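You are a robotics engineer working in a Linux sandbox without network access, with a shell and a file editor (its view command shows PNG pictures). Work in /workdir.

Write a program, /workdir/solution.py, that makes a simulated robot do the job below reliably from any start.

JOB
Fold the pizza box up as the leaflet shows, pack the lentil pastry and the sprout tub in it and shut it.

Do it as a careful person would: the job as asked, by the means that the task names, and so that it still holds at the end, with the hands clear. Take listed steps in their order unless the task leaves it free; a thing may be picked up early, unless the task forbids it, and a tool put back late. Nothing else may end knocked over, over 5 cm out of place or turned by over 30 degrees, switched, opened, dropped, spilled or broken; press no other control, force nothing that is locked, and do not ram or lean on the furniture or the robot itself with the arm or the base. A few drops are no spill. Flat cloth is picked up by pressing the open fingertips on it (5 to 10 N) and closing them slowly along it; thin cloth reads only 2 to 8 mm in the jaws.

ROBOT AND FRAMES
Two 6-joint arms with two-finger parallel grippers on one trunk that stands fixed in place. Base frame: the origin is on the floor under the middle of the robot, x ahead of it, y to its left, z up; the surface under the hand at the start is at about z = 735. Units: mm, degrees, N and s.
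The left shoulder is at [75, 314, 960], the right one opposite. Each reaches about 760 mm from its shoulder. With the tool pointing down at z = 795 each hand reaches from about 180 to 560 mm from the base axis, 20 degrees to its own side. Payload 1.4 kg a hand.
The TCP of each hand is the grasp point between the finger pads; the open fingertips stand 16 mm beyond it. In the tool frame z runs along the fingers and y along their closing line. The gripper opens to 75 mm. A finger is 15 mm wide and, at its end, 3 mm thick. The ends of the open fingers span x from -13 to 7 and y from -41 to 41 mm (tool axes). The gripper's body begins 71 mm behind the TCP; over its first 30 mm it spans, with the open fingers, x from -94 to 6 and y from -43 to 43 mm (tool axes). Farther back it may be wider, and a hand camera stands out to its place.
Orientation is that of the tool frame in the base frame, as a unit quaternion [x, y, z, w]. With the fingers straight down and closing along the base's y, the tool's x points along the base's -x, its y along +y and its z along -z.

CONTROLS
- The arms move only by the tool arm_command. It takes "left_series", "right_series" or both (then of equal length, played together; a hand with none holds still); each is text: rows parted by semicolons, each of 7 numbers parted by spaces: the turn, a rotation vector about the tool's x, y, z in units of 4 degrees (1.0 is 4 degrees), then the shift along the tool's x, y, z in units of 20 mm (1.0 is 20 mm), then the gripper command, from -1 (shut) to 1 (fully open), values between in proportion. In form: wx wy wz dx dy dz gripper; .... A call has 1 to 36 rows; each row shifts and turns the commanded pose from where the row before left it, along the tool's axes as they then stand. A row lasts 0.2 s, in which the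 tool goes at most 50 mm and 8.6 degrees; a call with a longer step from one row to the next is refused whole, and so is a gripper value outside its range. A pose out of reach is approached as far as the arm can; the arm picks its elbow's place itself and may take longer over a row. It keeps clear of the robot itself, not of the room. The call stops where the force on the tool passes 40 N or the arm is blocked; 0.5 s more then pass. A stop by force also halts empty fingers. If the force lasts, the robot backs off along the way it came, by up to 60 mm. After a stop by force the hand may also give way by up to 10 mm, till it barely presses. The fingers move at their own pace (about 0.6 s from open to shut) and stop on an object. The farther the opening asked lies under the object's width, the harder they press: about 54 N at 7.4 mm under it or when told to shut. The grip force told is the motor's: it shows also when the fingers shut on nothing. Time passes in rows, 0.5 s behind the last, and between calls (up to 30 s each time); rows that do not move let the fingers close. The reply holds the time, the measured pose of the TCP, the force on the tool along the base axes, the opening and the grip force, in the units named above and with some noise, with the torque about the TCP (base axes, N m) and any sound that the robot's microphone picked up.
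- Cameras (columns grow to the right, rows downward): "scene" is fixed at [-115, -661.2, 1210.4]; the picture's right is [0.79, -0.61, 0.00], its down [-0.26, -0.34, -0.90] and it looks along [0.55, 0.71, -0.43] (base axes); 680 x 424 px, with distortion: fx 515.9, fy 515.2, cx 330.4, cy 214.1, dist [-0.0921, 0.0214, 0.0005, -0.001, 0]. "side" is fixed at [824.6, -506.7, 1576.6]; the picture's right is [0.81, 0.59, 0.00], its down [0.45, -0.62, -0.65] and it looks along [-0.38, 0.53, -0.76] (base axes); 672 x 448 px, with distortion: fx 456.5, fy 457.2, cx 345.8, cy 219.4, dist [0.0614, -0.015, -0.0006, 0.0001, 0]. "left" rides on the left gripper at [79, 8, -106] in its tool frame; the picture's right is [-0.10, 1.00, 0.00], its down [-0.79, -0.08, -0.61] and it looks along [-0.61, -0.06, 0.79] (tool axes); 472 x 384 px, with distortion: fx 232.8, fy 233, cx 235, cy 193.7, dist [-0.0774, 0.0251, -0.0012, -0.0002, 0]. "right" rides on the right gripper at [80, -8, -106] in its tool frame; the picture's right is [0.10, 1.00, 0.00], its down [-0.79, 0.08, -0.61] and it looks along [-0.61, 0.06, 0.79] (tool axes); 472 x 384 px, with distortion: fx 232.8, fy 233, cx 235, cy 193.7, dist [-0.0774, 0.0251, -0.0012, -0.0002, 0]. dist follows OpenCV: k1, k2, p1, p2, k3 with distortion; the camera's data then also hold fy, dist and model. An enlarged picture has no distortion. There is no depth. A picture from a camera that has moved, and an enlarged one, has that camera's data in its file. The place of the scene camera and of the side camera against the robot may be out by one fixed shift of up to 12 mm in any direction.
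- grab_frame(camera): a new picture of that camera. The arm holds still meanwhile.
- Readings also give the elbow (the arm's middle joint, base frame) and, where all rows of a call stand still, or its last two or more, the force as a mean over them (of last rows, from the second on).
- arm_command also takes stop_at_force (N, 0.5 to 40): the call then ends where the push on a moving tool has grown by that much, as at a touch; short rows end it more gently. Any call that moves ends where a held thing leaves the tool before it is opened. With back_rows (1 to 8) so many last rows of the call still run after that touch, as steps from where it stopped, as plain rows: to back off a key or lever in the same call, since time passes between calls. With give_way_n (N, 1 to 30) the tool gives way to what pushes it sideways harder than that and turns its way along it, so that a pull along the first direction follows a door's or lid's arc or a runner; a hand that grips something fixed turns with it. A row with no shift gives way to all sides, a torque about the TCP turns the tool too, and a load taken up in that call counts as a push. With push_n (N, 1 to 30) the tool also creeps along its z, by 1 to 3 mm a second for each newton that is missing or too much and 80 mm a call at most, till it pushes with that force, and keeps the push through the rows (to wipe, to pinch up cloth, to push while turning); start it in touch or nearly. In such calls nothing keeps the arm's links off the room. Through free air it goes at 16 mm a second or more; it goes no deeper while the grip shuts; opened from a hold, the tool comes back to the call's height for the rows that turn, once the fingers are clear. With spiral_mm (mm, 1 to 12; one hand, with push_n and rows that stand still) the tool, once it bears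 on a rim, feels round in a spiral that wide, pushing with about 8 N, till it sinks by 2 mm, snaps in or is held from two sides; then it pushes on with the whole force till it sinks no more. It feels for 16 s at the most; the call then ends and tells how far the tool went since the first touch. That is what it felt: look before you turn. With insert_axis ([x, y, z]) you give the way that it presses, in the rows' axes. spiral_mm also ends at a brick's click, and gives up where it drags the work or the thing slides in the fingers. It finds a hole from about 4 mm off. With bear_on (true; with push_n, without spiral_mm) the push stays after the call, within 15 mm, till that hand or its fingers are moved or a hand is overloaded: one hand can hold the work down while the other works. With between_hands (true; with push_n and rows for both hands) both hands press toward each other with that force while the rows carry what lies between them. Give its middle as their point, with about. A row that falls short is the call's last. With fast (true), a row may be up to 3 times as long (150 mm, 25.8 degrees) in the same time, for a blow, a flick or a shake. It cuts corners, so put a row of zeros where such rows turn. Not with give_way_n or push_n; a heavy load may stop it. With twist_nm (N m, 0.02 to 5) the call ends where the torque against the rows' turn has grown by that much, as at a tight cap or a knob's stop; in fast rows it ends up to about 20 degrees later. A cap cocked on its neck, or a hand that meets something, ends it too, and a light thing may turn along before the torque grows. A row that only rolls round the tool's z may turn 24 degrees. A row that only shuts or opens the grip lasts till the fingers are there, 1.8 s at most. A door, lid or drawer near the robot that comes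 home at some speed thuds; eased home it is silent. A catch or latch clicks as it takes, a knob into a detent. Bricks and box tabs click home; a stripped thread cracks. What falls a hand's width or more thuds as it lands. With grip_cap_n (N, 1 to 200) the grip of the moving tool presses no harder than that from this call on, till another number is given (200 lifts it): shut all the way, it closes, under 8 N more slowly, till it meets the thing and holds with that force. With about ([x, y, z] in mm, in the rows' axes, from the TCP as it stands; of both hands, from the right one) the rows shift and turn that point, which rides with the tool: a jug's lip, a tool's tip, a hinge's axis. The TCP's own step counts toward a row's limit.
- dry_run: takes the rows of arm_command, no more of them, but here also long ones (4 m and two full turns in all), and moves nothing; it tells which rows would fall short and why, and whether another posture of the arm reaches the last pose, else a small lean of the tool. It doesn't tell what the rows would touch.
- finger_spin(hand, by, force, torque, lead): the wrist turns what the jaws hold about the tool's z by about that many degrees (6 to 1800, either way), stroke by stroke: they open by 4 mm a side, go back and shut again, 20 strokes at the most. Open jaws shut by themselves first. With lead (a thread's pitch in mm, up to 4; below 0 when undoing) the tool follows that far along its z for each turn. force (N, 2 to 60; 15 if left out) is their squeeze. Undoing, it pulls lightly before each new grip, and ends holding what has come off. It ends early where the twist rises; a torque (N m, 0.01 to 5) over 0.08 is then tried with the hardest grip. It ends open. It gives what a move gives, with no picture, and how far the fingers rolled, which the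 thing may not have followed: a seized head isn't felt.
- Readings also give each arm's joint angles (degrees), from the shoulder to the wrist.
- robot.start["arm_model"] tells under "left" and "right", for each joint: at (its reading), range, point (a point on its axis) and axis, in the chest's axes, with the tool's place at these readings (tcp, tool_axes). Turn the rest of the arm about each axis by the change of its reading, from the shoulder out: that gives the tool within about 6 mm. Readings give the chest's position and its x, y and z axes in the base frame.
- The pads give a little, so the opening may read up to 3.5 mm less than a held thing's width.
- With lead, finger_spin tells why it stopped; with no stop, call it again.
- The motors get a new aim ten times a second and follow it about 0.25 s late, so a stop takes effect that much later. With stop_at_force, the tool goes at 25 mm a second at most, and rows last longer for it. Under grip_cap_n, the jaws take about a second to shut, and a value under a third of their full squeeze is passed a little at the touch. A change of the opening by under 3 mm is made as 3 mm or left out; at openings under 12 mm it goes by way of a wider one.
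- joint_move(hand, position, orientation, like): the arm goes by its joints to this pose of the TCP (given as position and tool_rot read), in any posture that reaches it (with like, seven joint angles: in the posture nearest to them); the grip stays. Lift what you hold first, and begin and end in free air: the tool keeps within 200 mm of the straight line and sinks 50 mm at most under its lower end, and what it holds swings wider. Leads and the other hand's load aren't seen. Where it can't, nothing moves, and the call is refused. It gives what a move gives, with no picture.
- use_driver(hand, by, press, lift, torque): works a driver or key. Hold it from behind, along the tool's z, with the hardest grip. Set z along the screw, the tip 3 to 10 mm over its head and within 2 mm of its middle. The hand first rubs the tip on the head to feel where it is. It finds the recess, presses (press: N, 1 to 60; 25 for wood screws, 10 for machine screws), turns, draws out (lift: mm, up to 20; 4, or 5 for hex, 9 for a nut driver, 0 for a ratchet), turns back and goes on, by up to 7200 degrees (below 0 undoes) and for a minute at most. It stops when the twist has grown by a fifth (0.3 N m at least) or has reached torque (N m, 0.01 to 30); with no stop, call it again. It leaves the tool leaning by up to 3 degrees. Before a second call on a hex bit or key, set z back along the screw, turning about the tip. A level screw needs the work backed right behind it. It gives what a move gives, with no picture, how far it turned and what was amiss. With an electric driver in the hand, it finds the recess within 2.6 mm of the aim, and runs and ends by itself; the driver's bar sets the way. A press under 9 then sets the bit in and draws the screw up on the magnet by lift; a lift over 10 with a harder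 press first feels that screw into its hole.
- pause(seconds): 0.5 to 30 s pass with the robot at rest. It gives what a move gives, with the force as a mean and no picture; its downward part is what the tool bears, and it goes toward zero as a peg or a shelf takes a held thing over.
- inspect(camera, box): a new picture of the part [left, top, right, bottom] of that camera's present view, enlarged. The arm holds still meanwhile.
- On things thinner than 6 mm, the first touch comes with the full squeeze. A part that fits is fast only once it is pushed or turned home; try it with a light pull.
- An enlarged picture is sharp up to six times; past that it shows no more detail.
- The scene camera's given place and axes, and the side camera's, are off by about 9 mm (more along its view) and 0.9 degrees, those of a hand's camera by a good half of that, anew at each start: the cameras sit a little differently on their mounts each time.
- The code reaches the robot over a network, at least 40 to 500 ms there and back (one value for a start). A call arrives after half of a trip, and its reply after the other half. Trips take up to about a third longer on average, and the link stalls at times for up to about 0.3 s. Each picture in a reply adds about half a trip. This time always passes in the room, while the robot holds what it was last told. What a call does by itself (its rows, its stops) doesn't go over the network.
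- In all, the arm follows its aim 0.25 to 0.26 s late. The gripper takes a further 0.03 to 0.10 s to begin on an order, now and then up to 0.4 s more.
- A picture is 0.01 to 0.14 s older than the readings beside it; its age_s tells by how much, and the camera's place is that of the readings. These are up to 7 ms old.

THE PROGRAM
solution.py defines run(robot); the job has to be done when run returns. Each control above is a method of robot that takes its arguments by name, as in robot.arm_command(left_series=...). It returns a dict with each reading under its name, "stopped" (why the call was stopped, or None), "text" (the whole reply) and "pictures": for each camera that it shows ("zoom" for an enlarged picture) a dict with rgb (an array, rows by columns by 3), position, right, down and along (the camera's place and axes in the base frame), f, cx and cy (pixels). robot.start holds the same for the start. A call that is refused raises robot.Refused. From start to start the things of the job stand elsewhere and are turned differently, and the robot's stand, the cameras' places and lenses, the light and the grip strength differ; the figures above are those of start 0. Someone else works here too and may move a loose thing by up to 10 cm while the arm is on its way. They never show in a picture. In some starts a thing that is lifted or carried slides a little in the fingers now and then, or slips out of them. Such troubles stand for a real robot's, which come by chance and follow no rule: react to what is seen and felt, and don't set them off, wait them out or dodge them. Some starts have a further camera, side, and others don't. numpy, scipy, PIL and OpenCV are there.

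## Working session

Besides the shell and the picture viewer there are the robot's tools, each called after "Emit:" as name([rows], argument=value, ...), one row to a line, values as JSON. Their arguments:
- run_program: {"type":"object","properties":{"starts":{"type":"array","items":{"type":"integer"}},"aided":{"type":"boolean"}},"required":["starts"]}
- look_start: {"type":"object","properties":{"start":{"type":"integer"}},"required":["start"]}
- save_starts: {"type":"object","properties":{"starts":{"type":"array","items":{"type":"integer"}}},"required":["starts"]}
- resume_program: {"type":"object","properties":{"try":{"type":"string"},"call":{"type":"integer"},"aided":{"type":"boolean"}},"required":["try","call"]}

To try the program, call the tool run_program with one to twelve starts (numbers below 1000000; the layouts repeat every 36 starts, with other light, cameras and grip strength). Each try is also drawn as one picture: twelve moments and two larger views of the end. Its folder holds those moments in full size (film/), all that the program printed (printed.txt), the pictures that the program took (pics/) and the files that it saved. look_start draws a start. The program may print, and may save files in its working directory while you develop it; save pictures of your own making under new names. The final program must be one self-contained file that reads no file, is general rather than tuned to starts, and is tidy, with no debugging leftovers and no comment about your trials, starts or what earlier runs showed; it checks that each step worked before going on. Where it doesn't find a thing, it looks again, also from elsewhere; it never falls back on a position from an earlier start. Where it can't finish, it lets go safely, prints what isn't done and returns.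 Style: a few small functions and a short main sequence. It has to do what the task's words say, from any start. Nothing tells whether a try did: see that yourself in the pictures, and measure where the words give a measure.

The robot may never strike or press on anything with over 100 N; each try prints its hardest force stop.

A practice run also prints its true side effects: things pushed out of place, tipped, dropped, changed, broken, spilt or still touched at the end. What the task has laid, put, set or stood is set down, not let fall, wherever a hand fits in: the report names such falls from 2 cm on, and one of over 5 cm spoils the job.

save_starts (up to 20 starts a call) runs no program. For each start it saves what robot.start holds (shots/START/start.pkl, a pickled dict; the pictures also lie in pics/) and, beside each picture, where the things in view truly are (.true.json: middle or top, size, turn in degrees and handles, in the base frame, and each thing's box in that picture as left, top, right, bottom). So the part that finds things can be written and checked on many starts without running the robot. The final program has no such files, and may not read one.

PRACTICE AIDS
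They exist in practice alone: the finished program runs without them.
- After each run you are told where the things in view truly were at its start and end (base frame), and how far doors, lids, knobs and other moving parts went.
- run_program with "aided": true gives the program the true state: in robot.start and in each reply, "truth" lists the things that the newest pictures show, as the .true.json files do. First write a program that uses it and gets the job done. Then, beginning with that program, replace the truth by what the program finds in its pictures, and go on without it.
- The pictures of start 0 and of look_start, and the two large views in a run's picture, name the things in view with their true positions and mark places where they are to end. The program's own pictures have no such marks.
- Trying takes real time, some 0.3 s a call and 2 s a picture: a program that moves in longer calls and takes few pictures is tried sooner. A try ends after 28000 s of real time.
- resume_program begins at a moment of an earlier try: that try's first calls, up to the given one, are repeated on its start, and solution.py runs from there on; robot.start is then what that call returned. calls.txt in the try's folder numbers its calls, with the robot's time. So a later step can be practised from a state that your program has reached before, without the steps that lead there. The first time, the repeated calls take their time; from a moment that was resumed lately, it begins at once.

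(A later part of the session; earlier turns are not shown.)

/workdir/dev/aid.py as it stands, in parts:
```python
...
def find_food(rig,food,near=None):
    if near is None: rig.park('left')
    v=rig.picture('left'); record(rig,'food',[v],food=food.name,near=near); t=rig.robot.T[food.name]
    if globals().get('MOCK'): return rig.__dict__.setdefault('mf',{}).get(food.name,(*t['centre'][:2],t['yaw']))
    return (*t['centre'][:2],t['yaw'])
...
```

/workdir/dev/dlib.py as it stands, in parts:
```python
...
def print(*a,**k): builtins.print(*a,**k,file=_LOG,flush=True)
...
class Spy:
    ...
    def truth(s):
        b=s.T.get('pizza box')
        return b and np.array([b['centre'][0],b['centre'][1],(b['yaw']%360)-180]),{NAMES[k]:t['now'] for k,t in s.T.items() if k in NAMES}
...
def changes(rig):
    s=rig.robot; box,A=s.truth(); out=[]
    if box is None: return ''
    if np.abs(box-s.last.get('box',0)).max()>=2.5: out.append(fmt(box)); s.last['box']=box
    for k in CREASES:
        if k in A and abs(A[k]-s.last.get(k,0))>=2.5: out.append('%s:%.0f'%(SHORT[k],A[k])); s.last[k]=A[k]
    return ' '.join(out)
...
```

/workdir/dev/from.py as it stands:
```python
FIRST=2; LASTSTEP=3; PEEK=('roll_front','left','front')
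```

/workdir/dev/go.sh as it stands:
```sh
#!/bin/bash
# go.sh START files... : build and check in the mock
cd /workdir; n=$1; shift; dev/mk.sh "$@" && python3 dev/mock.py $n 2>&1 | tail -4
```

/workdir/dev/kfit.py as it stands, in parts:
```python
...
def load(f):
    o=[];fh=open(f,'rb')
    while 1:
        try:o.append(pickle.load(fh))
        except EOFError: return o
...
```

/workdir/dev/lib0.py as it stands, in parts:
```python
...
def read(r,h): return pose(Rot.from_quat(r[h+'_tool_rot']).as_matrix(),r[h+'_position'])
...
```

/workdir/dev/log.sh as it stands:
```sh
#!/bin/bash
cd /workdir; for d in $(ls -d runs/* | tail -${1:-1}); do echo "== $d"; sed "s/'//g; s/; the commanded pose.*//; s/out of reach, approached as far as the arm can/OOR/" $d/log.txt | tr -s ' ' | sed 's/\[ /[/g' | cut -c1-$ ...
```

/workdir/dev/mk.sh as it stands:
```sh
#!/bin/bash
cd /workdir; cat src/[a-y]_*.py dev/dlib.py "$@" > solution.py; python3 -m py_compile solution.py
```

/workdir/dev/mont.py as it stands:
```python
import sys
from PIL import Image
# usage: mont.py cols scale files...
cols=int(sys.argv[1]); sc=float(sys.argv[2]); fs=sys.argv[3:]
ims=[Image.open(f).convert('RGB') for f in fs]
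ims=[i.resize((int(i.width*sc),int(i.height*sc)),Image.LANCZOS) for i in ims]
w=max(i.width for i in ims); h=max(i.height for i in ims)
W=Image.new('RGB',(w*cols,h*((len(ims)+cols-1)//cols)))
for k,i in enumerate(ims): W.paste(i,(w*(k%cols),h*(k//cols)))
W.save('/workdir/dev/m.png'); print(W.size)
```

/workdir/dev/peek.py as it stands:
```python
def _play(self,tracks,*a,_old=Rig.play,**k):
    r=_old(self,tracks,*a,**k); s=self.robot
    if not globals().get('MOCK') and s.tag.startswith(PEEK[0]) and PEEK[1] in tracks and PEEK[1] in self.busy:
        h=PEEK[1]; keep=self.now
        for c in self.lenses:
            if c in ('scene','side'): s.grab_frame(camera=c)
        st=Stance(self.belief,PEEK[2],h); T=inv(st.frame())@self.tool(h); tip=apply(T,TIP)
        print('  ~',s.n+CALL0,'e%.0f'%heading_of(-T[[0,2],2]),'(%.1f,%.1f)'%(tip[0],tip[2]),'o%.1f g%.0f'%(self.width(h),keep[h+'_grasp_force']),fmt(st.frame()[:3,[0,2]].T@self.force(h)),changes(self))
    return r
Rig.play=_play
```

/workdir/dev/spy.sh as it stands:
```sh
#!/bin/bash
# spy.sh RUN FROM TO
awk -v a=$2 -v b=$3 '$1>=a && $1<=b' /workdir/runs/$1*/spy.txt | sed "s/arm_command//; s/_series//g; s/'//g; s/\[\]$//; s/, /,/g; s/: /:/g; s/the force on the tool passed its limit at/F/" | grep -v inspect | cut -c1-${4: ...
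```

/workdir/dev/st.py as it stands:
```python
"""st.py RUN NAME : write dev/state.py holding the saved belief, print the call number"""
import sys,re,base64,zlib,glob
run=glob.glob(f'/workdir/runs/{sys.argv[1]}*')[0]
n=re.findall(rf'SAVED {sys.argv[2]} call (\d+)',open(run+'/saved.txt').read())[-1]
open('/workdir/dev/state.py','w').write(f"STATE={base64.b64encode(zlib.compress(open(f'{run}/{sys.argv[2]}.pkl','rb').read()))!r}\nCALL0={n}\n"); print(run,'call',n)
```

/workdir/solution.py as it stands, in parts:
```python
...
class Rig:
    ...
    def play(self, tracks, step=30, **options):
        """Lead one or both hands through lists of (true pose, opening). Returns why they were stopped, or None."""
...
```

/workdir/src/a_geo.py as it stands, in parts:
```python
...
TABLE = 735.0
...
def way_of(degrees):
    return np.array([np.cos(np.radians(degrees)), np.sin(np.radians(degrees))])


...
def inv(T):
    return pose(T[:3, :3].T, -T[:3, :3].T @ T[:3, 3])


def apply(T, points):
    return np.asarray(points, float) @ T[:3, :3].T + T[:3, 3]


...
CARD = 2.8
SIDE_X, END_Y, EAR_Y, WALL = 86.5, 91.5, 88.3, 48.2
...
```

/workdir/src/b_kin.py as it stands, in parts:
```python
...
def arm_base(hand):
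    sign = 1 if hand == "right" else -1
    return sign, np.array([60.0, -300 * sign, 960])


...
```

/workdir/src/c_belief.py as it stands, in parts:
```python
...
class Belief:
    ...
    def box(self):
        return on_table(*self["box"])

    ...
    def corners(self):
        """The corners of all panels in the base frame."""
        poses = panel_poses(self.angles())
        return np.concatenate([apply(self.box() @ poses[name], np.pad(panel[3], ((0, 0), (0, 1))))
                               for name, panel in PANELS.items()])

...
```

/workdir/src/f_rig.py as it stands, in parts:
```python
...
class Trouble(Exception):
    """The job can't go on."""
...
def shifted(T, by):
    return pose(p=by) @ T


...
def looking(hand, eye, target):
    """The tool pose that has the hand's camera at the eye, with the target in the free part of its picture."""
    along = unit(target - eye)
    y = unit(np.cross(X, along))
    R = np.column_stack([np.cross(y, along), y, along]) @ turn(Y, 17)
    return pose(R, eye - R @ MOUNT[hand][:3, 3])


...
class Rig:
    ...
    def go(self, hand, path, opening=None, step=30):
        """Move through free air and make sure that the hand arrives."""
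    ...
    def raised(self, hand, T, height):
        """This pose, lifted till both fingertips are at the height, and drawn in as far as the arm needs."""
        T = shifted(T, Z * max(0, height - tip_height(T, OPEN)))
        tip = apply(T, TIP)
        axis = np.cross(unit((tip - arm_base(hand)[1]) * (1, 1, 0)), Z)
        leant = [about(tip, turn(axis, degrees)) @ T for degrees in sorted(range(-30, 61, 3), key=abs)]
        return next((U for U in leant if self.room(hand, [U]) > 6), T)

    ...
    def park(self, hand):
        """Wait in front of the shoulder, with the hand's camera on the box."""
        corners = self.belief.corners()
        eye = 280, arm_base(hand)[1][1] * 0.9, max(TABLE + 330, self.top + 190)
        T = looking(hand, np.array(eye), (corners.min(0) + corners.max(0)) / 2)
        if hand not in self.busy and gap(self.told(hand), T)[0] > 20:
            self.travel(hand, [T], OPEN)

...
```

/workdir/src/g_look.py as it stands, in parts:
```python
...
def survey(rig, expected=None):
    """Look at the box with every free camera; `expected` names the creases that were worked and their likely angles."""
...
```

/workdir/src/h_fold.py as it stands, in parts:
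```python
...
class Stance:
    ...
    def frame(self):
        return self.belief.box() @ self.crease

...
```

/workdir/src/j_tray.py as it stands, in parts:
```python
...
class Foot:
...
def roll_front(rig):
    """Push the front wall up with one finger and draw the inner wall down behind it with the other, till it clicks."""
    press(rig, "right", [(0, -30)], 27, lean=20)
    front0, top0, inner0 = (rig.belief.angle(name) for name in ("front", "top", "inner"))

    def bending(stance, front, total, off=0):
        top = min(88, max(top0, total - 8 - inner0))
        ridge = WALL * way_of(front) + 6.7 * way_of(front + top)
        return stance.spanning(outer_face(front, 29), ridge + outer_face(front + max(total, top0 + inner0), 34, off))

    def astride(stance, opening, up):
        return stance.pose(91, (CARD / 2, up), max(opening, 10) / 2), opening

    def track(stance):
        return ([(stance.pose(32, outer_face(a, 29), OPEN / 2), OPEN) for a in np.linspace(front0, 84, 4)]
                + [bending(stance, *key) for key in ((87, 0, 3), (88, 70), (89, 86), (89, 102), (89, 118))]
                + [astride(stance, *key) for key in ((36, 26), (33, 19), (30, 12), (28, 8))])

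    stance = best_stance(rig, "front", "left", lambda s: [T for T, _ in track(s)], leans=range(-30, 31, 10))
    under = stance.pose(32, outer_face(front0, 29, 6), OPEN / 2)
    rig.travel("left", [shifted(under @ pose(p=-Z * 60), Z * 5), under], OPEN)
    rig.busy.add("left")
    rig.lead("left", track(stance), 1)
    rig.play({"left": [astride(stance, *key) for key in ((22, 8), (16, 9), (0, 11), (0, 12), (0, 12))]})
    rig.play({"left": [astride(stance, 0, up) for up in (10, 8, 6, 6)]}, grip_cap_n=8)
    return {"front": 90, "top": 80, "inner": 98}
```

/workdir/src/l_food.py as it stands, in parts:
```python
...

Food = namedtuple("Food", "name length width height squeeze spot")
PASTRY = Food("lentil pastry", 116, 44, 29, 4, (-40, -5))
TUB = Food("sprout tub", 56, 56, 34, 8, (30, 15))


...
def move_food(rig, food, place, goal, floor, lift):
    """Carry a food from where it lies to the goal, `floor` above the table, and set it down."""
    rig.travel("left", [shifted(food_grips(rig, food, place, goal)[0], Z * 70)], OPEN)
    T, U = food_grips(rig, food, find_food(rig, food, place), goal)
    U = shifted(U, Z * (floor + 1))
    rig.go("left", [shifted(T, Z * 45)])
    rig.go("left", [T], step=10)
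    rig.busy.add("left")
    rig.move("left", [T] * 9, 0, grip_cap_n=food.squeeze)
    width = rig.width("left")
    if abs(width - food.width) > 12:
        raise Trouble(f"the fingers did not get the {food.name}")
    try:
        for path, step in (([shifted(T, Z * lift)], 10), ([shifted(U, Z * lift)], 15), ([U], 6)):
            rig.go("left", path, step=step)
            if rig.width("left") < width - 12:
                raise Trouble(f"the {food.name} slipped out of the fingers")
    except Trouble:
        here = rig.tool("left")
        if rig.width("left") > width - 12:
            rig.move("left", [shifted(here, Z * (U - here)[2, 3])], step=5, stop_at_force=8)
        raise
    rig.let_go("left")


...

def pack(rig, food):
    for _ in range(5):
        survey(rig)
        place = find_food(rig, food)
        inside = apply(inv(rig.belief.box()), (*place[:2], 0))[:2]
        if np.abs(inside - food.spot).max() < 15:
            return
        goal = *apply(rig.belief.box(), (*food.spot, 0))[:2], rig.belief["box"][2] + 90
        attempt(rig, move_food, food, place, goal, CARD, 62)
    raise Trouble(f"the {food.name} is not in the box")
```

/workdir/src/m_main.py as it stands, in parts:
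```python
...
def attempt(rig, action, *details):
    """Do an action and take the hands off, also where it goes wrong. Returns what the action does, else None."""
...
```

```bash
cd /workdir && dev/log.sh 1 | cut -c1-3500
```

```text
== runs/064_start19
fold_ears -1 [372,-58,1] NBE:88 FBE:93 | fold_ears 1 [368,-57,2] NFE:76 FFE:76 | raise_front front:37 top:16 near:81 NFE:80 far:82 FFE:81 | crease_top [369,-60,2] top:56 |  ~ 652 e32 (4.5,46.5) o74.6 g1 [-0,-4] |  ~ 655 e33 (0.3,50.6) o74.6 g1 [3,-2] front:47 |  ~ 658 e34 (-5.9,55.2) o74.9 g1 [2,-6] front:60 |  ~ 661 e34 (-13.6,58.7) o74.9 g2 [4,-4] front:73 NFE:86 FFE:86 |  ~ 664 e35 (-13.5,55.2) o55.9 g1 [4,2] front:83 NFE:89 |  ~ 667 e46 (-17.9,49.8) o52.8 g0 [2,-1] front:87 inner:6 NFE:94 FFE:93 |  ~ 670 e58 (-19.9,44.5) o48.0 g0 [3,2] front:90 top:70 near:85 NFE:97 far:85 FFE:97 |  ~ 673 e71 (-19.6,37.1) o43.9 g0 [5,4] top:84 near:88 far:88 |  ~ 676 e82 (-18.5,32.6) o38.9 g0 [3,5] top:96 inner:10 NFE:93 FFE:93 |  ~ 679 e91 (-17.4,27.6) o36.0 g0 [4,7] inner:23 |  ~ 682 e91 (-15.2,19.2) o33.4 g2 [-0,6] inner:38 NFE:90 FFE:90 |  ~ 685 e91 (-13.2,12.4) o29.5 g2 [1,6] inner:49 |  ~ 688 e91 (-12.4,7.3) o28.1 g2 [1,5] inner:55 |  ~ 691 e91 (-3.7,10.3) o8.6 g30 [-1,-1] top:69 inner:111 |  ~ 694 e91 (-3.6,9.0) o8.6 g30 [-2,7] |  ~ 697 e92 (-3.8,66.8) o28.8 g0 [-1,-2] front:52 top:56 inner:62 NFE:86 FFE:86 | roll_front |  ~ 720 e32 (0.4,52.3) o74.9 g0 [0,-1] |  ~ 723 e33 (-3.7,55.1) o74.9 g0 [2,-4] front:58 |  ~ 726 e33 (-8.3,57.3) o74.9 g0 [2,-2] front:67 |  ~ 729 e33 (-15.0,59.5) o74.9 g0 [3,-0] front:79 NFE:88 |  ~ 732 e72 (-14.0,38.4) o41.0 g0 [4,1] FFE:89 |  ~ 735 e77 (-14.9,34.9) o38.4 g1 [4,1] front:83 |  ~ 738 e78 (-15.5,33.8) o38.4 g1 [6,0] |  ~ 741 e78 (-15.9,33.4) o38.4 g0 [4,1] |  ~ 744 e78 (-16.1,33.1) o38.4 g1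 [3,2] |  ~ 747 e92 (-16.3,27.5) o35.5 g1 [8,2] front:89 top:63 inner:68 NFE:91 |  ~ 750 e93 (-14.9,19.7) o32.9 g1 [1,3] top:68 inner:74 |  ~ 753 e93 (-13.3,12.6) o30.0 g1 [1,3] top:73 inner:79 |  ~ 756 e93 (-12.2,7.0) o27.1 g2 [-1,2] top:76 inner:82 |  ~ 759 e91 (-2.4,7.1) o8.4 g54 [-2,-1] top:68 inner:112 |  ~ 762 e91 (-2.8,6.0) o9.1 g9 [2,2] |  ~ 765 e91 (-3.5,64.3) o29.0 g0 [-1,-3] front:52 top:54 inner:63 NFE:85 FFE:86 | roll_front |  ~ 788 e32 (0.2,52.4) o74.9 g0 [1,-1] |  ~ 791 e32 (-3.8,55.0) o74.9 g0 [1,-3] front:57 |  ~ 794 e33 (-9.2,57.7) o74.9 g0 [2,-4] front:67 |  ~ 797 e33 (-14.5,59.2) o74.9 g1 [2,-1] front:76 NFE:88 |  ~ 800 e72 (-13.1,39.0) o41.0 g0 [3,0] |  ~ 803 e76 (-14.5,34.3) o38.4 g0 [5,2] front:81 FFE:89 |  ~ 806 e77 (-15.9,33.7) o38.4 g2 [4,1] |  ~ 809 e77 (-16.0,33.8) o38.4 g0 [5,1] |  ~ 812 e78 (-15.9,33.5) o38.4 g0 [5,2] |  ~ 815 e93 (-17.1,27.9) o35.5 g2 [7,2] front:89 top:62 inner:70 NFE:91 |  ~ 818 e92 (-15.1,19.8) o32.6 g2 [1,2] top:67 inner:76 |  ~ 821 e92 (-13.7,12.4) o30.0 g1 [1,2] top:71 inner:81 |  ~ 824 e92 (-12.6,7.6) o27.1 g1 [1,3] top:74 inner:84 |  ~ 827 e91 (-3.1,7.7) o8.4 g54 [-3,-6] top:68 inner:112 |  ~ 830 e91 (-2.9,6.5) o9.1 g9 [2,1] |  ~ 833 e91 (-2.1,64.7) o29.0 g0 [1,-2] front:52 top:54 inner:63 NFE:85 FFE:86 | roll_front |  ~ 854 e32 (0.3,52.3) o74.6 g0 [0,-0] |  ~ 857 e32 (-3.9,55.1) o74.9 g0 [1,-3] front:58 |  ~ 860 e33 (-9.0,57.4) o74.9 g1 [3,1] front:68 |  ~ 863 e33 (-14.4,59.2) o74.9 g1 [2,-1] front:77 NFE:88 |  ~ 866 e71 (-14.2,39.5) o41.0 g1 [3,1] front:81 FFE:89 |  ~ 869 e76 (-14.2,34.7) o38.2 g1 [4,0] |  ~ 872 e77 (-15.7,33.3) o38.2 g1 [5,2] |  ~ 875 e78 (-15.9,33.5) o38.2 g1 [4,2] |  ~ 878 e78 (-16.1,33.5) o38.2 g1 [4,0] front:84 |  ~ 881 e92 (-17.1,28.0) o35.5 g1 [5,2] front:90 top:61 inner:70 NFE:91 |  ~ 884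 e92 (-14.9,19.0) o32.6 g1 [4,1] top:67 inner:77 |  ~ 887 e93 (-13.6,12.8) o30.0 g2 [1,4] top:71 inner:80 |  ~ 890 e93 (-12.0,7.3) o27.1 g1 [1,3] top:74 inn
```

```bash
cd /workdir && python3 - <<'E'
p='src/j_tray.py'; s=open(p).read()
s=s.replace('''    rig.play({"left": [astride(stance, 0, up) for up in (10, 8, 6, 6)]}, grip_cap_n=8)
''','''    rig.play({"left": [astride(stance, 0, up) for up in (11, 11, 11)]}, grip_cap_n=4)
    rig.play({"left": [astride(stance, 0, up) for up in (9, 7, 5)]})
    rig.play({"left": [astride(stance, 0, up) for up in (3, 1, -1)]})
    rig.play({"left": [astride(stance, 13, up) for up in (1, 1, 1)]})
''')
open(p,'w').write(s)
E
python3 dev/st.py 064_start19 s3; sed -i "s/'%s:%.0f'%(SHORT\[k\],A\[k\])/'%s:%.0f'%(SHORT[k],A[k])/" dev/dlib.py; cat >> dev/peek.py <<'E'
_ch=changes
def changes(rig):
    A=rig.robot.truth()[1]
    return _ch(rig)+(' <%.1f %.1f %.1f>'%(A['front'],A['top'],A['inner']) if A and A.get('inner',0)>85 else '')
E
echo "FIRST=3; LASTSTEP=3; PEEK=('roll_front','left','front')" > dev/from.py; dev/go.sh 19 dev/aid.py dev/state.py dev/from.py dev/peek.py; sed -i 's/    for _ in range(4):\n        clicks/XX/' solution.py
```

```text
/workdir/runs/064_start19 call 593
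mock ok 79 calls 110 s {'_play/l': 5}
```

Emit:
resume_program(try="064_start19", call=593, aided=true)

```text
start 19: the program ran to its end; ended at 1173 s after 122 calls; force stops 0; side effects: none; picture: runs/065_start19/film.png
truly, at the start (base frame, mm): pizza box middle [367.0, -239.0, 736.0], turned -179.0 degrees; lentil pastry middle [269.0, 35.0, 749.0], turned -101.0 degrees; pizza box inside top [367.0, -241.0, 738.0], turned -179.0 degrees; sprout tub middle [400.0, 64.0, 752.0], turned -114.0 degrees; pizza box right side middle [256.0, -242.0, 736.0], turned to 0.0 degrees (shut 90.0, open 0.0); pizza box back wall middle [369.0, -355.0, 736.0], turned to -0.0 degrees (shut 90.0, open 0.0); pizza box inner wall middle [362.0, -69.0, 736.0], turned to 0.0 degrees (shut 90.0, open 0.0); pizza box right back ear middle [259.0, -357.0, 736.0], turned to 0.0 degrees (shut 90.0, open 0.0); pizza box right front ear middle [253.0, -124.0, 736.0], turned to -0.0 degrees (shut 90.0, open 0.0); pizza box wall top middle [363.0, -96.0, 736.0], turned to -0.0 degrees (shut 90.0, open 0.0); pizza box front wall middle [364.0, -123.0, 736.0], turned to -0.0 degrees (shut 90.0, open 0.0); pizza box left side middle [477.0, -236.0, 736.0], turned to 0.0 degrees (shut 90.0, open 0.0); pizza box left back ear middle [480.0, -351.0, 736.0], turned to 0.0 degrees (shut 90.0, open 0.0); pizza box lid middle [372.0, -465.0, 736.0], turned to 0.0 degrees (shut 90.0, open 0.0); pizza box right lid wing middle [272.0, -471.0, 736.0], turned to 0.0 degrees (shut 90.0, open 0.0); pizza box left front ear middle [474.0, -119.0, 736.0], turned to -0.0 degrees (shut 90.0, open 0.0)
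truly, at the end (base frame, mm): pizza box middle [368.0, -60.0, 736.0], turned -178.0 degrees; lentil pastry middle [267.0, 241.0, 750.0], turned -89.0 degrees; pizza box inside top [368.0, -62.0, 738.0], turned -178.0 degrees; sprout tub middle [401.0, 211.0, 752.0], turned -93.0 degrees; pizza box right back ear middle [312.0, -152.0, 761.0], turned to 88.4 degrees (shut 90.0, open 0.0); pizza box left back ear middle [431.0, -145.0, 761.0], turned to 92.6 degrees (shut 90.0, open 0.0); pizza box back wall middle [373.0, -176.0, 737.0], turned to 0.1 degrees (shut 90.0, open 0.0); pizza box lid middle [378.0, -286.0, 737.0], turned to -0.2 degrees (shut 90.0, open 0.0); pizza box right lid wing middle [277.0, -294.0, 737.0], turned to 0.4 degrees (shut 90.0, open 0.0); pizza box left lid wing middle [479.0, -285.0, 737.0], turned to 0.5 degrees (shut 90.0, open 0.0); pizza box wall top middle [365.0, 28.0, 785.0], turned to 80.4 degrees (shut 90.0, open 0.0); pizza box right side middle [281.0, -64.0, 761.0], turned to 88.8 degrees (shut 90.0, open 0.0); pizza box lid flap middle [382.0, -392.0, 737.0], turned to 0.1 degrees (shut 90.0, open 0.0); pizza box left side middle [455.0, -57.0, 761.0], turned to 89.8 degrees (shut 90.0, open 0.0); pizza box front wall middle [364.0, 31.0, 761.0], turned to 89.5 degrees (shut 90.0, open 0.0); pizza box inner wall middle [365.0, 24.0, 762.0], turned to 98.6 degrees (shut 90.0, open 0.0)
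truly, parts that move: pizza box right side turns from 90 (shut) to 0 (open) degrees: 0 at the start, 0 to 90.4 on the way, 88.8 at the end; pizza box back wall turns from 90 (shut) to 0 (open) degrees: -0 at the start, -2.8 to 1.1 on the way, 0.1 at the end; pizza box inner wall turns from 90 (shut) to 0 (open) degrees: 0 at the start, -0.1 to 109.5 on the way, 98.6 at the end; pizza box right back ear turns from 90 (shut) to 0 (open) degrees: 0 at the start, -12.4 to 159.1 on the way, 88.4 at the end; pizza box right front ear turns from 90 (shut) to 0 (open) degrees: -0 at the start, -11.6 to 137.6 on the way, 89.6 at the end; pizza box wall top turns from 90 (shut) to 0 (open) degrees: -0 at the start, -0.2 to 98.4 on the way, 80.4 at the end; pizza box front wall turns from 90 (shut) to 0 (open) degrees: -0 at the start, -5 to 90.8 on the way, 89.5 at the end; pizza box left side turns from 90 (shut) to 0 (open) degrees: 0 at the start, 0 to 90.4 on the way, 89.8 at the end
```

```bash
cd /workdir && grep -v "^  ~.*o[2-7][0-9]\.[0-9] g[0-3] [^<]*$" runs/065_start19/log.txt | cut -c1-120 | head -30
```

```text
raise_front front:37 top:16 near:81 NFE:80 far:82 FFE:81
crease_top [368,-61,2] top:55
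  ~ 690 e91 (-3.2,9.7) o8.4 g44 [-3,-6] top:71 inner:110 <90.0 70.7 109.5>
  ~ 693 e91 (-3.5,9.4) o9.1 g6 [0,-4]  <89.9 71.1 109.0>
  ~ 696 e91 (-3.1,7.9) o9.4 g7 [-2,2] top:76 inner:105 <89.8 75.5 104.8>
  # 697 heard: click, click
  ~ 699 e91 (-3.0,5.6) o9.4 g7 [1,8] top:80 inner:100 <89.8 80.4 100.1>
  ~ 702 e91 (-4.1,1.7) o13.2 g0 [2,1]  <89.5 80.2 98.8>
  ~ 705 e91 (-4.6,60.9) o13.2 g0 [-3,-3]  <89.5 80.4 98.6>
roll_front  <89.5 80.4 98.6>
DONE 122 calls t 1171.6 real 84
```

```bash
cd /workdir && python3 - <<'E'
p='src/j_tray.py'; s=open(p).read()
a=s.index('''    rig.play({"left": [astride(stance, *key) for key in ((22, 8)'''); b=s.index('''    return {"front": 90, "top": 80''')
s=s[:a]+'''    rig.play({"left": [astride(stance, *key) for key in ((22, 10), (16, 11), (0, 13), (0, 14), (0, 14))]})
    rig.play({"left": [astride(stance, 0, up) for up in (13, 13, 13, 11, 9, 7, 5, 3, 1, 0, 0)]}, grip_cap_n=4)
'''+s[b:]
s=s.replace("((36, 26), (33, 19), (30, 12), (28, 8))","((36, 26), (33, 19), (30, 13), (28, 10))")
open(p,'w').write(s)
E
python3 dev/st.py 065_start19 s4; echo "FIRST=4" > dev/from.py; dev/go.sh 19 dev/aid.py dev/state.py dev/from.py
```

```text
/workdir/runs/065_start19 call 715
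mock ok 193 calls 306 s {'hold_front/l': 4, 'raise_lid/r': -5, 'let_go/l': 4, 'park/l': -3, 'move_food/l': 2, 'push_lid_over/l': 2, 'push_lid_over/r': 1, 'shut/l': 2}
```

Emit:
resume_program(try="065_start19", call=715, aided=true)

```text
start 19: the program ran to its end; ended at 1597 s after 236 calls; force stops 1, the hardest at 46 N; side effects: none; picture: runs/066_start19/film.png
truly, at the start (base frame, mm): pizza box middle [367.0, -239.0, 736.0], turned -179.0 degrees; lentil pastry middle [269.0, 35.0, 749.0], turned -101.0 degrees; pizza box inside top [367.0, -241.0, 738.0], turned -179.0 degrees; sprout tub middle [400.0, 64.0, 752.0], turned -114.0 degrees; pizza box right side middle [256.0, -242.0, 736.0], turned to 0.0 degrees (shut 90.0, open 0.0); pizza box back wall middle [369.0, -355.0, 736.0], turned to -0.0 degrees (shut 90.0, open 0.0); pizza box inner wall middle [362.0, -69.0, 736.0], turned to 0.0 degrees (shut 90.0, open 0.0); pizza box right back ear middle [259.0, -357.0, 736.0], turned to 0.0 degrees (shut 90.0, open 0.0); pizza box right front ear middle [253.0, -124.0, 736.0], turned to -0.0 degrees (shut 90.0, open 0.0); pizza box wall top middle [363.0, -96.0, 736.0], turned to -0.0 degrees (shut 90.0, open 0.0); pizza box front wall middle [364.0, -123.0, 736.0], turned to -0.0 degrees (shut 90.0, open 0.0); pizza box left side middle [477.0, -236.0, 736.0], turned to 0.0 degrees (shut 90.0, open 0.0); pizza box left back ear middle [480.0, -351.0, 736.0], turned to 0.0 degrees (shut 90.0, open 0.0); pizza box lid middle [372.0, -465.0, 736.0], turned to 0.0 degrees (shut 90.0, open 0.0); pizza box right lid wing middle [272.0, -471.0, 736.0], turned to 0.0 degrees (shut 90.0, open 0.0); pizza box left front ear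 middle [474.0, -119.0, 736.0], turned to -0.0 degrees (shut 90.0, open 0.0)
truly, at the end (base frame, mm): pizza box middle [486.0, -103.0, 736.0], turned -172.0 degrees; lentil pastry middle [421.0, -98.0, 752.0], turned -82.0 degrees; pizza box inside top [486.0, -105.0, 738.0], turned -172.0 degrees; sprout tub middle [401.0, 211.0, 752.0], turned -93.0 degrees; pizza box right side middle [400.0, -115.0, 761.0], turned to 90.1 degrees (shut 90.0, open 0.0); pizza box right front ear middle [417.0, -24.0, 760.0], turned to 89.6 degrees (shut 90.0, open 0.0); pizza box wall top middle [473.0, -15.0, 785.0], turned to 80.4 degrees (shut 90.0, open 0.0); pizza box inner wall middle [474.0, -19.0, 762.0], turned to 98.6 degrees (shut 90.0, open 0.0); pizza box front wall middle [473.0, -12.0, 761.0], turned to 89.5 degrees (shut 90.0, open 0.0); pizza box right back ear middle [440.0, -200.0, 760.0], turned to 88.3 degrees (shut 90.0, open 0.0); pizza box left front ear middle [530.0, -7.0, 761.0], turned to 89.6 degrees (shut 90.0, open 0.0); pizza box left side middle [572.0, -91.0, 761.0], turned to 89.6 degrees (shut 90.0, open 0.0); pizza box back wall middle [502.0, -215.0, 747.0], turned to 25.8 degrees (shut 90.0, open 0.0); pizza box left back ear middle [557.0, -181.0, 761.0], turned to 92.4 degrees (shut 90.0, open 0.0); pizza box right lid wing middle [432.0, -307.0, 827.0], turned to 90.4 degrees (shut 90.0, open 0.0); pizza box lid middle [515.0, -304.0, 811.0], turned to 12.1 degrees (shut 90.0, open 0.0)
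truly, parts that move: pizza box right side turns from 90 (shut) to 0 (open) degrees: 0 at the start, 0 to 90.4 on the way, 90.1 at the end; pizza box back wall turns from 90 (shut) to 0 (open) degrees: -0 at the start, -2.4 to 29.5 on the way, 25.8 at the end; pizza box inner wall turns from 90 (shut) to 0 (open) degrees: 0 at the start, 0 to 109.5 on the way, 98.6 at the end; pizza box right back ear turns from 90 (shut) to 0 (open) degrees: 0 at the start, 0 to 88.4 on the way, 88.3 at the end; pizza box right front ear turns from 90 (shut) to 0 (open) degrees: -0 at the start, -0 to 99 on the way, 89.6 at the end; pizza box wall top turns from 90 (shut) to 0 (open) degrees: -0 at the start, -0 to 98.4 on the way, 80.4 at the end; pizza box front wall turns from 90 (shut) to 0 (open) degrees: -0 at the start, -0 to 90.8 on the way, 89.5 at the end; pizza box left side turns from 90 (shut) to 0 (open) degrees: 0 at the start, 0 to 90.4 on the way, 89.6 at the end
```

```bash
cd /workdir && dev/log.sh 1 | cut -c1-3500
```

```text
== runs/066_start19
 # 724 right hand OOR: row 11 (row 11: joint 4 at its end (1 is at the shoulder); short by 12. | raise_lid back:30 lid:14 | fold_wing -1 [446,8,-13] | fold_wing -1 flap:-5 NW:90 | fold_wing 1 [404,9,-27] | fold_wing 1 FW:90 | fold_flap [374,-53,1] |  # 822 left hand OOR: row 1 (row 1: joint 4 at its end (1 is at the shoulder); short by 6.0 mm |  # 823 left hand OOR: row 1 (row 1: joint 4 at its end (1 is at the shoulder); short by 4.0 mm |  # 824 left hand OOR: row 1 (row 1: joint 4 at its end (1 is at the shoulder); short by 4.0 mm | fold_flap back:25 flap:61 |  # 843 left hand OOR: row 21 (row 21: the arm would meet the other arm; short by 15.0 mm and 0 |  # 844 left hand OOR: row 1 (row 1: the arm would meet the other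 arm; short by 8.0 mm and 0.0 |  # 845 left hand OOR: row 1 (row 1: the arm would meet the other arm; short by 14.0 mm and 1.0 |  # 846 left hand OOR: row 1 (row 1: the arm would meet the other arm; short by 15.0 mm and 1.0 | move_food: the left hand did not get where it has to go |  # 851 left hand OOR: row 1 (row 1: joint 4 at its end (1 is at the shoulder); short by 4.0 mm | move_food pastry |  # 864 stopped in row 3 (left hand): F 46 N |  # 870 left hand OOR: row 1 (row 1: the arm would meet the other arm; short by 6.0 mm and 0.0 |  # 871 left hand OOR: row 1 (row 1: the arm would meet the other arm; short by 9.0 mm and 0.0 |  # 872 left hand OOR: row 1 (row 1: the arm would meet the other arm; short by 8.0 mm and 0.0 |  # 873 left hand OOR: row 1 (row 1: the arm would meet the other arm; short by 8.0 mm and 0.0 | move_food: the left hand did not get where it has to go |  # 878 left hand OOR: row 1 (row 1: joint 4 at its end (1 is at the shoulder); short by 6.0 mm |  # 879 left hand OOR: row 1 (row 1: joint 4 at its end (1 is at the shoulder); short by 4.0 mm |  # 880 left hand OOR: row 1 (row 1: joint 4 at its end (1 is at the shoulder); short by 4.0 mm | move_food pastry [397,-56,3] |  # 902 left hand OOR: row 1 (row 1: the arm would meet the other arm; short by 15.0 mm and 1.0 | move_food pastry [427,-69,7] | move_food pastry [455,-86,8] | FAILED Trouble(the lentil pastry is not in the box) [pack_food, pack] | 
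```

```bash
cd /workdir && dev/spy.sh 066_start19 832 912 150 | grep -v "^8[0-9]* - grab" | sed 's/; the commanded.*//; s/out of reach,approached as far as the arm can//' | head -64; python3 dev/mont.py 2 1 runs/066_start19/film/1[01]*.png
```

```text
836 move_food pastry  {left:2} 1389.9 [(l,[342.8,167.2,1042.4],[2.2,0.8,1.1],74.9)] 
837 move_food pastry  {left:27} 1396.1 [(l,[266.3,244.4,829.0],[1.1,-1.5,2.4],74.9)] 
838 move_food pastry grab_frame {camera:left} None [] 
839 move_food pastry  {left:1} 1397.5 [(l,[266.6,244.1,803.9],[-0.3,0.4,2.1],74.9)] 
840 move_food pastry  {left:5} 1399.3 [(l,[267.2,243.9,758.6],[0.0,-0.9,1.7],74.9)] 
841 move_food pastry  {left:9,grip_cap_n:4} 1404.0 [(l,[267.7,244.0,757.7],[0.4,0.1,0.8],36.5)] 
842 move_food pastry  {left:7} 1406.2 [(l,[266.7,245.0,819.1],[2.7,-1.1,-2.6],36.5)] 
843 move_food pastry  {left:21} 1411.2 [(l,[329.6,-38.3,827.0],[-2.3,2.4,-0.4],36.5)] [left hand :row 21 
844 move_food pastry  {left:2} 1412.2 [(l,[329.6,-38.4,827.1],[-1.5,3.4,-1.4],36.5)] [left hand :row 1 (r
845 move_food pastry  {left:1} 1413.1 [(l,[329.6,-38.4,827.1],[-1.5,3.7,-1.7],36.5)] [left hand :row 1 (r
846 move_food pastry  {left:1} 1414.1 [(l,[329.6,-38.4,827.1],[-1.6,3.2,-1.0],36.5)] [left hand :row 1 (r
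847 move_food pastry  {left:13,stop_at_force:8} 1417.5 [(l,[329.2,-37.1,767.1],[-0.7,-0.6,-0.4],36.5)] 
848 move_food pastry  {left:6,grip_cap_n:200} 1419.5 [(l,[328.5,-35.9,824.5],[-1.8,3.7,-1.2],56.4)] 
849 move_food pastry  {left:5} 1421.3 [(l,[325.2,-33.7,965.6],[-1.5,3.0,-3.1],56.4)] 
850 move_food pastry  {left:25} 1427.1 [(l,[345.9,167.5,1042.5],[-2.9,0.2,-1.3],74.9)] 
851 move_food pastry  {left:1} 1428.1 [(l,[346.0,167.5,1042.5],[-2.7,-0.3,-1.5],74.9)] [left hand :row 1 
852 move_food pastry  {left:1} 1429.0 [(l,[346.0,167.5,1042.5],[-2.7,1.0,-0.8],74.9)] 
853 move_food pastry  {left:1} 1430.0 [(l,[346.0,167.5,1042.4],[-0.6,-0.3,0.3],74.9)] 
859 move_food pastry  {left:2} 1433.3 [(l,[344.6,167.6,1039.3],[4.0,0.5,2.2],74.9)] 
860 move_food pastry  {left:27} 1439.5 [(l,[325.7,-34.1,831.6],[1.8,-2.3,0.4],74.9)] 
861 move_food pastry grab_frame {camera:left} None [] 
862 move_food pastry  {left:1} 1440.9 [(l,[325.8,-34.4,805.8],[-4.0,5.5,0.0],74.9)] 
863 move_food pastry  {left:5} 1442.7 [(l,[303.1,-29.7,783.3],[-1.8,-4.9,34.6],74.9)] 
864 move_food pastry  {left:4} 1443.9 [(l,[298.3,-27.5,786.5],[0.2,0.3,1.9],74.9)] [stopped in row 3 (left hand):F 46 N (the readings are from after t
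865 move_food pastry  {left:4} 1445.5 [(l,[331.4,-36.1,759.0],[-1.7,0.7,1.6],74.9)] 
866 move_food pastry  {left:1} 1446.4 [(l,[328.9,-35.6,760.0],[2.9,-2.6,-2.3],74.9)] 
867 move_food pastry  {left:9,grip_cap_n:4} 1453.8 [(l,[330.1,-36.3,760.3],[1.3,-2.5,0.1],39.6)] 
868 move_food pastry  {left:7} 1456.0 [(l,[328.7,-35.4,820.6],[3.0,-4.3,-3.3],39.4)] 
869 move_food pastry  {left:1} 1457.0 [(l,[327.1,-33.5,824.3],[4.9,-6.4,-1.9],39.4)] 
870 move_food pastry  {left:2} 1458.0 [(l,[328.1,-36.5,826.9],[-2.2,3.8,-0.5],39.4)] [left hand :row 1 (r
871 move_food pastry  {left:2} 1459.0 [(l,[328.1,-37.0,826.5],[-2.6,2.8,-0.8],39.4)] [left hand :row 1 (r
872 move_food pastry  {left:2} 1460.0 [(l,[328.1,-37.0,826.5],[-2.1,2.6,-1.2],39.4)] [left hand :row 1 (r
873 move_food pastry  {left:2} 1460.9 [(l,[328.1,-37.0,826.5],[-1.9,3.4,-1.9],39.4)] [left hand :row 1 (r
874 move_food pastry  {left:13,stop_at_force:8} 1464.3 [(l,[328.5,-39.2,766.7],[-2.8,1.9,0.3],39.6)] 
875 move_food pastry  {left:6,grip_cap_n:200} 1466.3 [(l,[328.1,-37.9,823.0],[1.1,1.1,-1.3],59.5)] 
876 move_food pastry  {left:5} 1468.2 [(l,[324.6,-35.3,966.0],[3.7,-5.3,1.8],59.5)] 
877 move_food pastry  {left:25} 1474.0 [(l,[346.6,167.8,1040.1],[-2.5,-0.4,-0.9],74.4)] 
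878 move_food pastry  {left:1} 1475.0 [(l,[346.6,167.7,1040.2],[-3.2,-0.4,-0.9],74.4)] [left hand :row 1 
879 move_food pastry  {left:1} 1476.0 [(l,[346.7,167.7,1040.4],[-1.7,0.8,-1.3],74.4)] [left hand :row 1 (
880 move_food pastry  {left:1} 1476.9 [(l,[346.8,167.7,1040.4],[-2.2,0.1,-1.6],74.4)] [left hand :row 1 (
886 move_food pastry  {left:2} 1480.2 [(l,[345.1,167.7,1038.6],[-1.9,-2.1,-1.6],74.4)] 
887 move_food pastry  {left:27} 1486.4 [(l,[329.2,-35.3,832.6],[-5.4,7.1,0.0],74.4)] 
888 move_food pastry  {left:1} 1487.4 [(l,[331.8,-39.4,830.9],[-4.5,6.6,0.3],74.4)] 
889 move_food pastry grab_frame {camera:left} None [] 
890 move_food pastry  {left:1} 1488.8 [(l,[333.3,-40.8,807.5],[-1.1,-1.0,0.9],74.4)] 
891 move_food pastry  {left:1} 1489.8 [(l,[331.3,-38.1,804.1],[2.3,-2.2,-0.4],74.4)] 
892 move_food pastry  {left:1} 1490.8 [(l,[332.5,-38.7,807.0],[2.1,-3.5,-0.8],74.4)] 
893 move_food pastry  {left:5} 1492.6 [(l,[333.1,-39.5,764.4],[0.3,-0.9,1.4],74.4)] 
894 move_food pastry  {left:1} 1493.5 [(l,[332.3,-39.1,760.7],[-3.1,5.4,0.9],74.4)] 
895 move_food pastry  {left:9,grip_cap_n:4} 1500.9 [(l,[332.0,-39.2,760.0],[-1.2,2.0,0.9],40.6)] 
896 move_food pastry  {left:7} 1503.1 [(l,[332.3,-38.9,820.0],[0.5,-0.8,-3.1],40.6)] 
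897 move_food pastry  {left:1} 1504.1 [(l,[332.2,-39.1,823.6],[3.9,-4.4,-1.9],40.6)] 
898 move_food pastry  {left:3} 1505.5 [(l,[356.2,-56.2,830.4],[-5.1,7.3,-2.6],40.6)] 
899 move_food pastry  {left:1} 1506.5 [(l,[356.7,-56.6,828.4],[-6.2,7.6,-0.5],40.6)] 
900 move_food pastry  {left:11} 1509.5 [(l,[359.3,-57.8,766.9],[-0.2,0.4,0.8],40.6)] 
901 move_food pastry  {left:6,grip_cap_n:200} 1511.5 [(l,[359.8,-55.9,825.9],[-0.5,-0.1,-0.7],60.7)] 
902 move_food pastry  {left:5} 1512.5 [(l,[359.6,-55.9,838.1],[0.4,0.1,-1.9],60.7)] [left hand :row 1 (ro
903 move_food pastry  {left:22} 1517.7 [(l,[367.6,155.2,949.3],[-5.3,0.3,-1.2],74.6)] 
904 move_food pastry  {left:3} 1519.1 [(l,[352.6,170.6,1039.2],[0.0,-0.4,-1.4],74.6)] 
905 move_food pastry  {left:1} 1520.0 [(l,[352.3,172.2,1041.7],[-0.6,-0.3,-0.8],74.6)] 
910 - grab_frame {camera:left} None [] 
911 move_food pastry  {left:1} 1523.3 [(l,[350.6,173.0,1041.6],[4.1,2.1,0.3],74.6)] 
912 move_food pastry  {left:23} 1528.7 [(l,[362.2,-58.3,835.0],[-0.9,0.3,2.5],74.6)] 
(1280, 400)
```

View /workdir/dev/m.png

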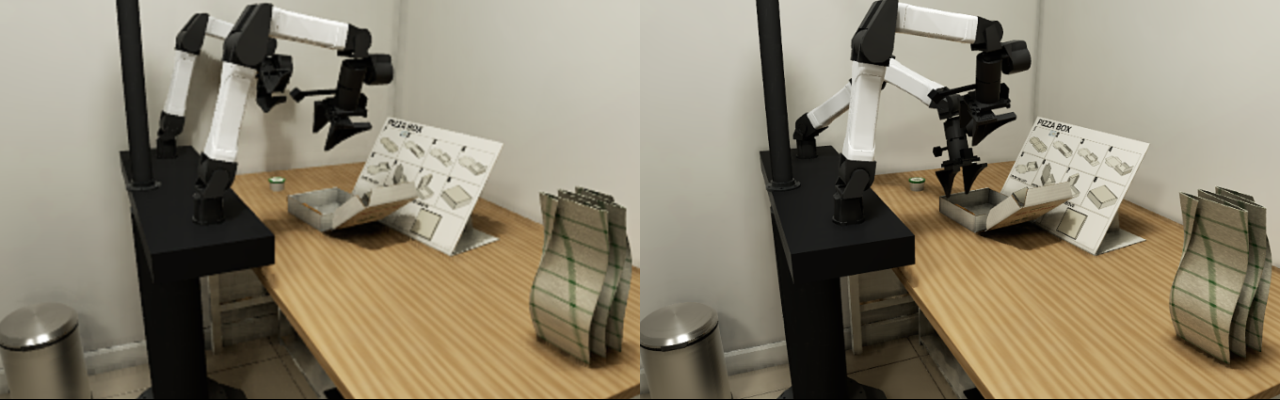

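```bash
cd /workdir && python3 - <<'E'
p='src/f_rig.py'; s=open(p).read()
s=s.replace('''        eye = 280, arm_base(hand)[1][1] * 0.9, max(TABLE + 330, self.top + 190)
        T = looking(hand, np.array(eye), (corners.min(0) + corners.max(0)) / 2)
''','''        eye = 290, {"left": 280, "right": -390}[hand], max(TABLE + 330, self.top + 190)
        T = self.raised(hand, looking(hand, np.array(eye), (corners.min(0) + corners.max(0)) / 2), 0)
''')
open(p,'w').write(s)
p='src/l_food.py'; s=open(p).read()
s=s.replace('''Food = namedtuple("Food", "name length width height squeeze spot")
PASTRY = Food("lentil pastry", 116, 44, 29, 4, (-40, -5))
TUB = Food("sprout tub", 56, 56, 34, 8, (30, 15))
''','''Food = namedtuple("Food", "name length width height squeeze")
PASTRY = Food("lentil pastry", 116, 44, 29, 4)
TUB = Food("sprout tub", 56, 56, 34, 8)
''')
s=s.replace('''    rig.go("left", [shifted(T, Z * 45)])
''','''    rig.go("left", [shifted(T, Z * 55)], food.width + 22)
''')
s=s[:s.index("def pack(")]+'''def spine(rig, food, place):
    """Points along the middle of a food that lies at (x, y, yaw), in the box frame."""
    half = (food.length - food.width) / 2
    points = place[:2] + np.linspace(-half, half, 9)[:, None] * way_of(place[2])
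    return apply(inv(rig.belief.box()), np.pad(points, ((0, 0), (0, 1))))[:, :2]


def in_tray(rig, food, place):
    return (np.abs(spine(rig, food, place)) + food.width / 2 < (SIDE_X + 6, END_Y + 6)).all()


def free_spot(rig, food):
    """Where in the tray a food goes: the pastry along the near wall, the tub well clear of it."""
    if food is PASTRY:
        return -36, -2
    pastry = spine(rig, PASTRY, find_food(rig, PASTRY))
    return max(product((34, 0, -34), (15, 34, -15, -34)),
               key=lambda spot: min(64, np.linalg.norm(pastry - spot, axis=1).min()))


def pack(rig, food):
    for _ in range(5):
        survey(rig)
        place = find_food(rig, food)
        if in_tray(rig, food, place):
            return
        goal = *apply(rig.belief.box(), (*free_spot(rig, food), 0))[:2], rig.belief["box"][2] + 90
        attempt(rig, move_food, food, place, goal, CARD, 62)
    raise Trouble(f"the {food.name} is not in the box")
'''
open(p,'w').write(s)
E
python3 dev/st.py 066_start19 s5; echo "FIRST=5" > dev/from.py; dev/go.sh 19 dev/aid.py dev/state.py dev/from.py
```

```text
/workdir/runs/066_start19 call 830
mock ok 94 calls 132 s {'move_food/l': 4, 'let_go/l': 4, 'push_lid_over/r': 0}
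```

Emit:
resume_program(try="066_start19", call=830, aided=true)

```text
start 19: the program ran to its end; ended at 1550 s after 101 calls; force stops 0; side effects: none; picture: runs/067_start19/film.png
truly, at the start (base frame, mm): pizza box middle [367.0, -239.0, 736.0], turned -179.0 degrees; lentil pastry middle [269.0, 35.0, 749.0], turned -101.0 degrees; pizza box inside top [367.0, -241.0, 738.0], turned -179.0 degrees; sprout tub middle [400.0, 64.0, 752.0], turned -114.0 degrees; pizza box right side middle [256.0, -242.0, 736.0], turned to 0.0 degrees (shut 90.0, open 0.0); pizza box back wall middle [369.0, -355.0, 736.0], turned to -0.0 degrees (shut 90.0, open 0.0); pizza box inner wall middle [362.0, -69.0, 736.0], turned to 0.0 degrees (shut 90.0, open 0.0); pizza box right back ear middle [259.0, -357.0, 736.0], turned to 0.0 degrees (shut 90.0, open 0.0); pizza box right front ear middle [253.0, -124.0, 736.0], turned to -0.0 degrees (shut 90.0, open 0.0); pizza box wall top middle [363.0, -96.0, 736.0], turned to -0.0 degrees (shut 90.0, open 0.0); pizza box front wall middle [364.0, -123.0, 736.0], turned to -0.0 degrees (shut 90.0, open 0.0); pizza box left side middle [477.0, -236.0, 736.0], turned to 0.0 degrees (shut 90.0, open 0.0); pizza box left back ear middle [480.0, -351.0, 736.0], turned to 0.0 degrees (shut 90.0, open 0.0); pizza box lid middle [372.0, -465.0, 736.0], turned to 0.0 degrees (shut 90.0, open 0.0); pizza box right lid wing middle [272.0, -471.0, 736.0], turned to 0.0 degrees (shut 90.0, open 0.0); pizza box left front ear middle [474.0, -119.0, 736.0], turned to -0.0 degrees (shut 90.0, open 0.0)
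truly, at the end (base frame, mm): pizza box middle [378.0, -55.0, 736.0], turned -178.0 degrees; lentil pastry middle [339.0, -57.0, 752.0], turned -88.0 degrees; pizza box inside top [378.0, -57.0, 738.0], turned -178.0 degrees; sprout tub middle [410.0, -38.0, 755.0], turned -122.0 degrees; pizza box wall top middle [376.0, 33.0, 785.0], turned to 80.5 degrees (shut 90.0, open 0.0); pizza box front wall middle [375.0, 37.0, 761.0], turned to 89.5 degrees (shut 90.0, open 0.0); pizza box inner wall middle [376.0, 29.0, 762.0], turned to 98.5 degrees (shut 90.0, open 0.0); pizza box back wall middle [381.0, -148.0, 761.0], turned to 87.4 degrees (shut 90.0, open 0.0); pizza box lid flap middle [376.0, 25.0, 763.0], turned to 86.5 degrees (shut 90.0, open 0.0); pizza box right back ear middle [321.0, -145.0, 761.0], turned to 89.5 degrees (shut 90.0, open 0.0); pizza box left back ear middle [441.0, -142.0, 761.0], turned to 89.4 degrees (shut 90.0, open 0.0); pizza box lid middle [379.0, -62.0, 784.0], turned to 93.2 degrees (shut 90.0, open 0.0); pizza box right lid wing middle [297.0, -62.0, 765.0], turned to 91.7 degrees (shut 90.0, open 0.0); pizza box right side middle [292.0, -58.0, 761.0], turned to 89.3 degrees (shut 90.0, open 0.0); pizza box left lid wing middle [460.0, -57.0, 765.0], turned to 89.9 degrees (shut 90.0, open 0.0); pizza box left side middle [465.0, -52.0, 761.0], turned to 89.4 degrees (shut 90.0, open 0.0)
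truly, parts that move: pizza box right side turns from 90 (shut) to 0 (open) degrees: 0 at the start, 0 to 89.3 on the way, 89.3 at the end; pizza box back wall turns from 90 (shut) to 0 (open) degrees: -0 at the start, -2.4 to 90.5 on the way, 87.4 at the end; pizza box inner wall turns from 90 (shut) to 0 (open) degrees: 0 at the start, 0 to 99.9 on the way, 98.5 at the end; pizza box right back ear turns from 90 (shut) to 0 (open) degrees: 0 at the start, 0 to 90.1 on the way, 89.5 at the end; pizza box right front ear turns from 90 (shut) to 0 (open) degrees: -0 at the start, -0 to 89.7 on the way, 89.6 at the end; pizza box wall top turns from 90 (shut) to 0 (open) degrees: -0 at the start, -0 to 81 on the way, 80.5 at the end; pizza box front wall turns from 90 (shut) to 0 (open) degrees: -0 at the start, -0 to 90.2 on the way, 89.5 at the end; pizza box left side turns from 90 (shut) to 0 (open) degrees: 0 at the start, 0 to 89.8 on the way, 89.4 at the end
```

```bash
cd /workdir && dev/log.sh 1 | cut -c1-3500
```

```text
== runs/067_start19
 lid:12 | move_food pastry | move_food ut tub [377,-51,2] |  # 885 right hand OOR: row 9 (row 9: joint 4 at its end (1 is at the shoulder); short by 7.0 m |  # 886 right hand OOR: row 1 (row 1: joint 4 at its end (1 is at the shoulder); short by 3.0 m | shut back:90 lid:60 | shut [378,-55,2] back:87 lid:93 flap:86 FBE:89 | DONE 101 calls t 1548.2 real 77 | 
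```

```bash
cd /workdir && dev/go.sh 7 dev/aid.py; dev/go.sh 22 dev/aid.py; python3 - <<'E'
import pickle,glob,json
for n in range(36):
    try:
        s=pickle.load(open(f'shots/{n}/start.pkl','rb'))
    except Exception as e: continue
    t={t['name']:t for t in json.load(open(glob.glob(f'shots/{n}/pics/*scene.true.json')[0]))} if glob.glob(f'shots/{n}/pics/*scene.true.json') else {}
    b=t.get('pizza box')
    print(n,'S' if 'side' in s['pictures'] else '-',b and (round(b['centre'][0]),round(b['centre'][1]),round(b['yaw']%360-180)),end='; ')
E
```

```text
mock ok 639 calls 1018 s {'let_go/l': 5, 'raise_lid/r': 0, 'push_lid_over/r': 1}
mock ok 638 calls 1016 s {'let_go/l': 5, 'raise_lid/r': 0, 'push_lid_over/r': 1}Traceback (most recent call last):
  File "<stdin>", line 6, in <module>
TypeError: string indices must be integers, not 'str'
```

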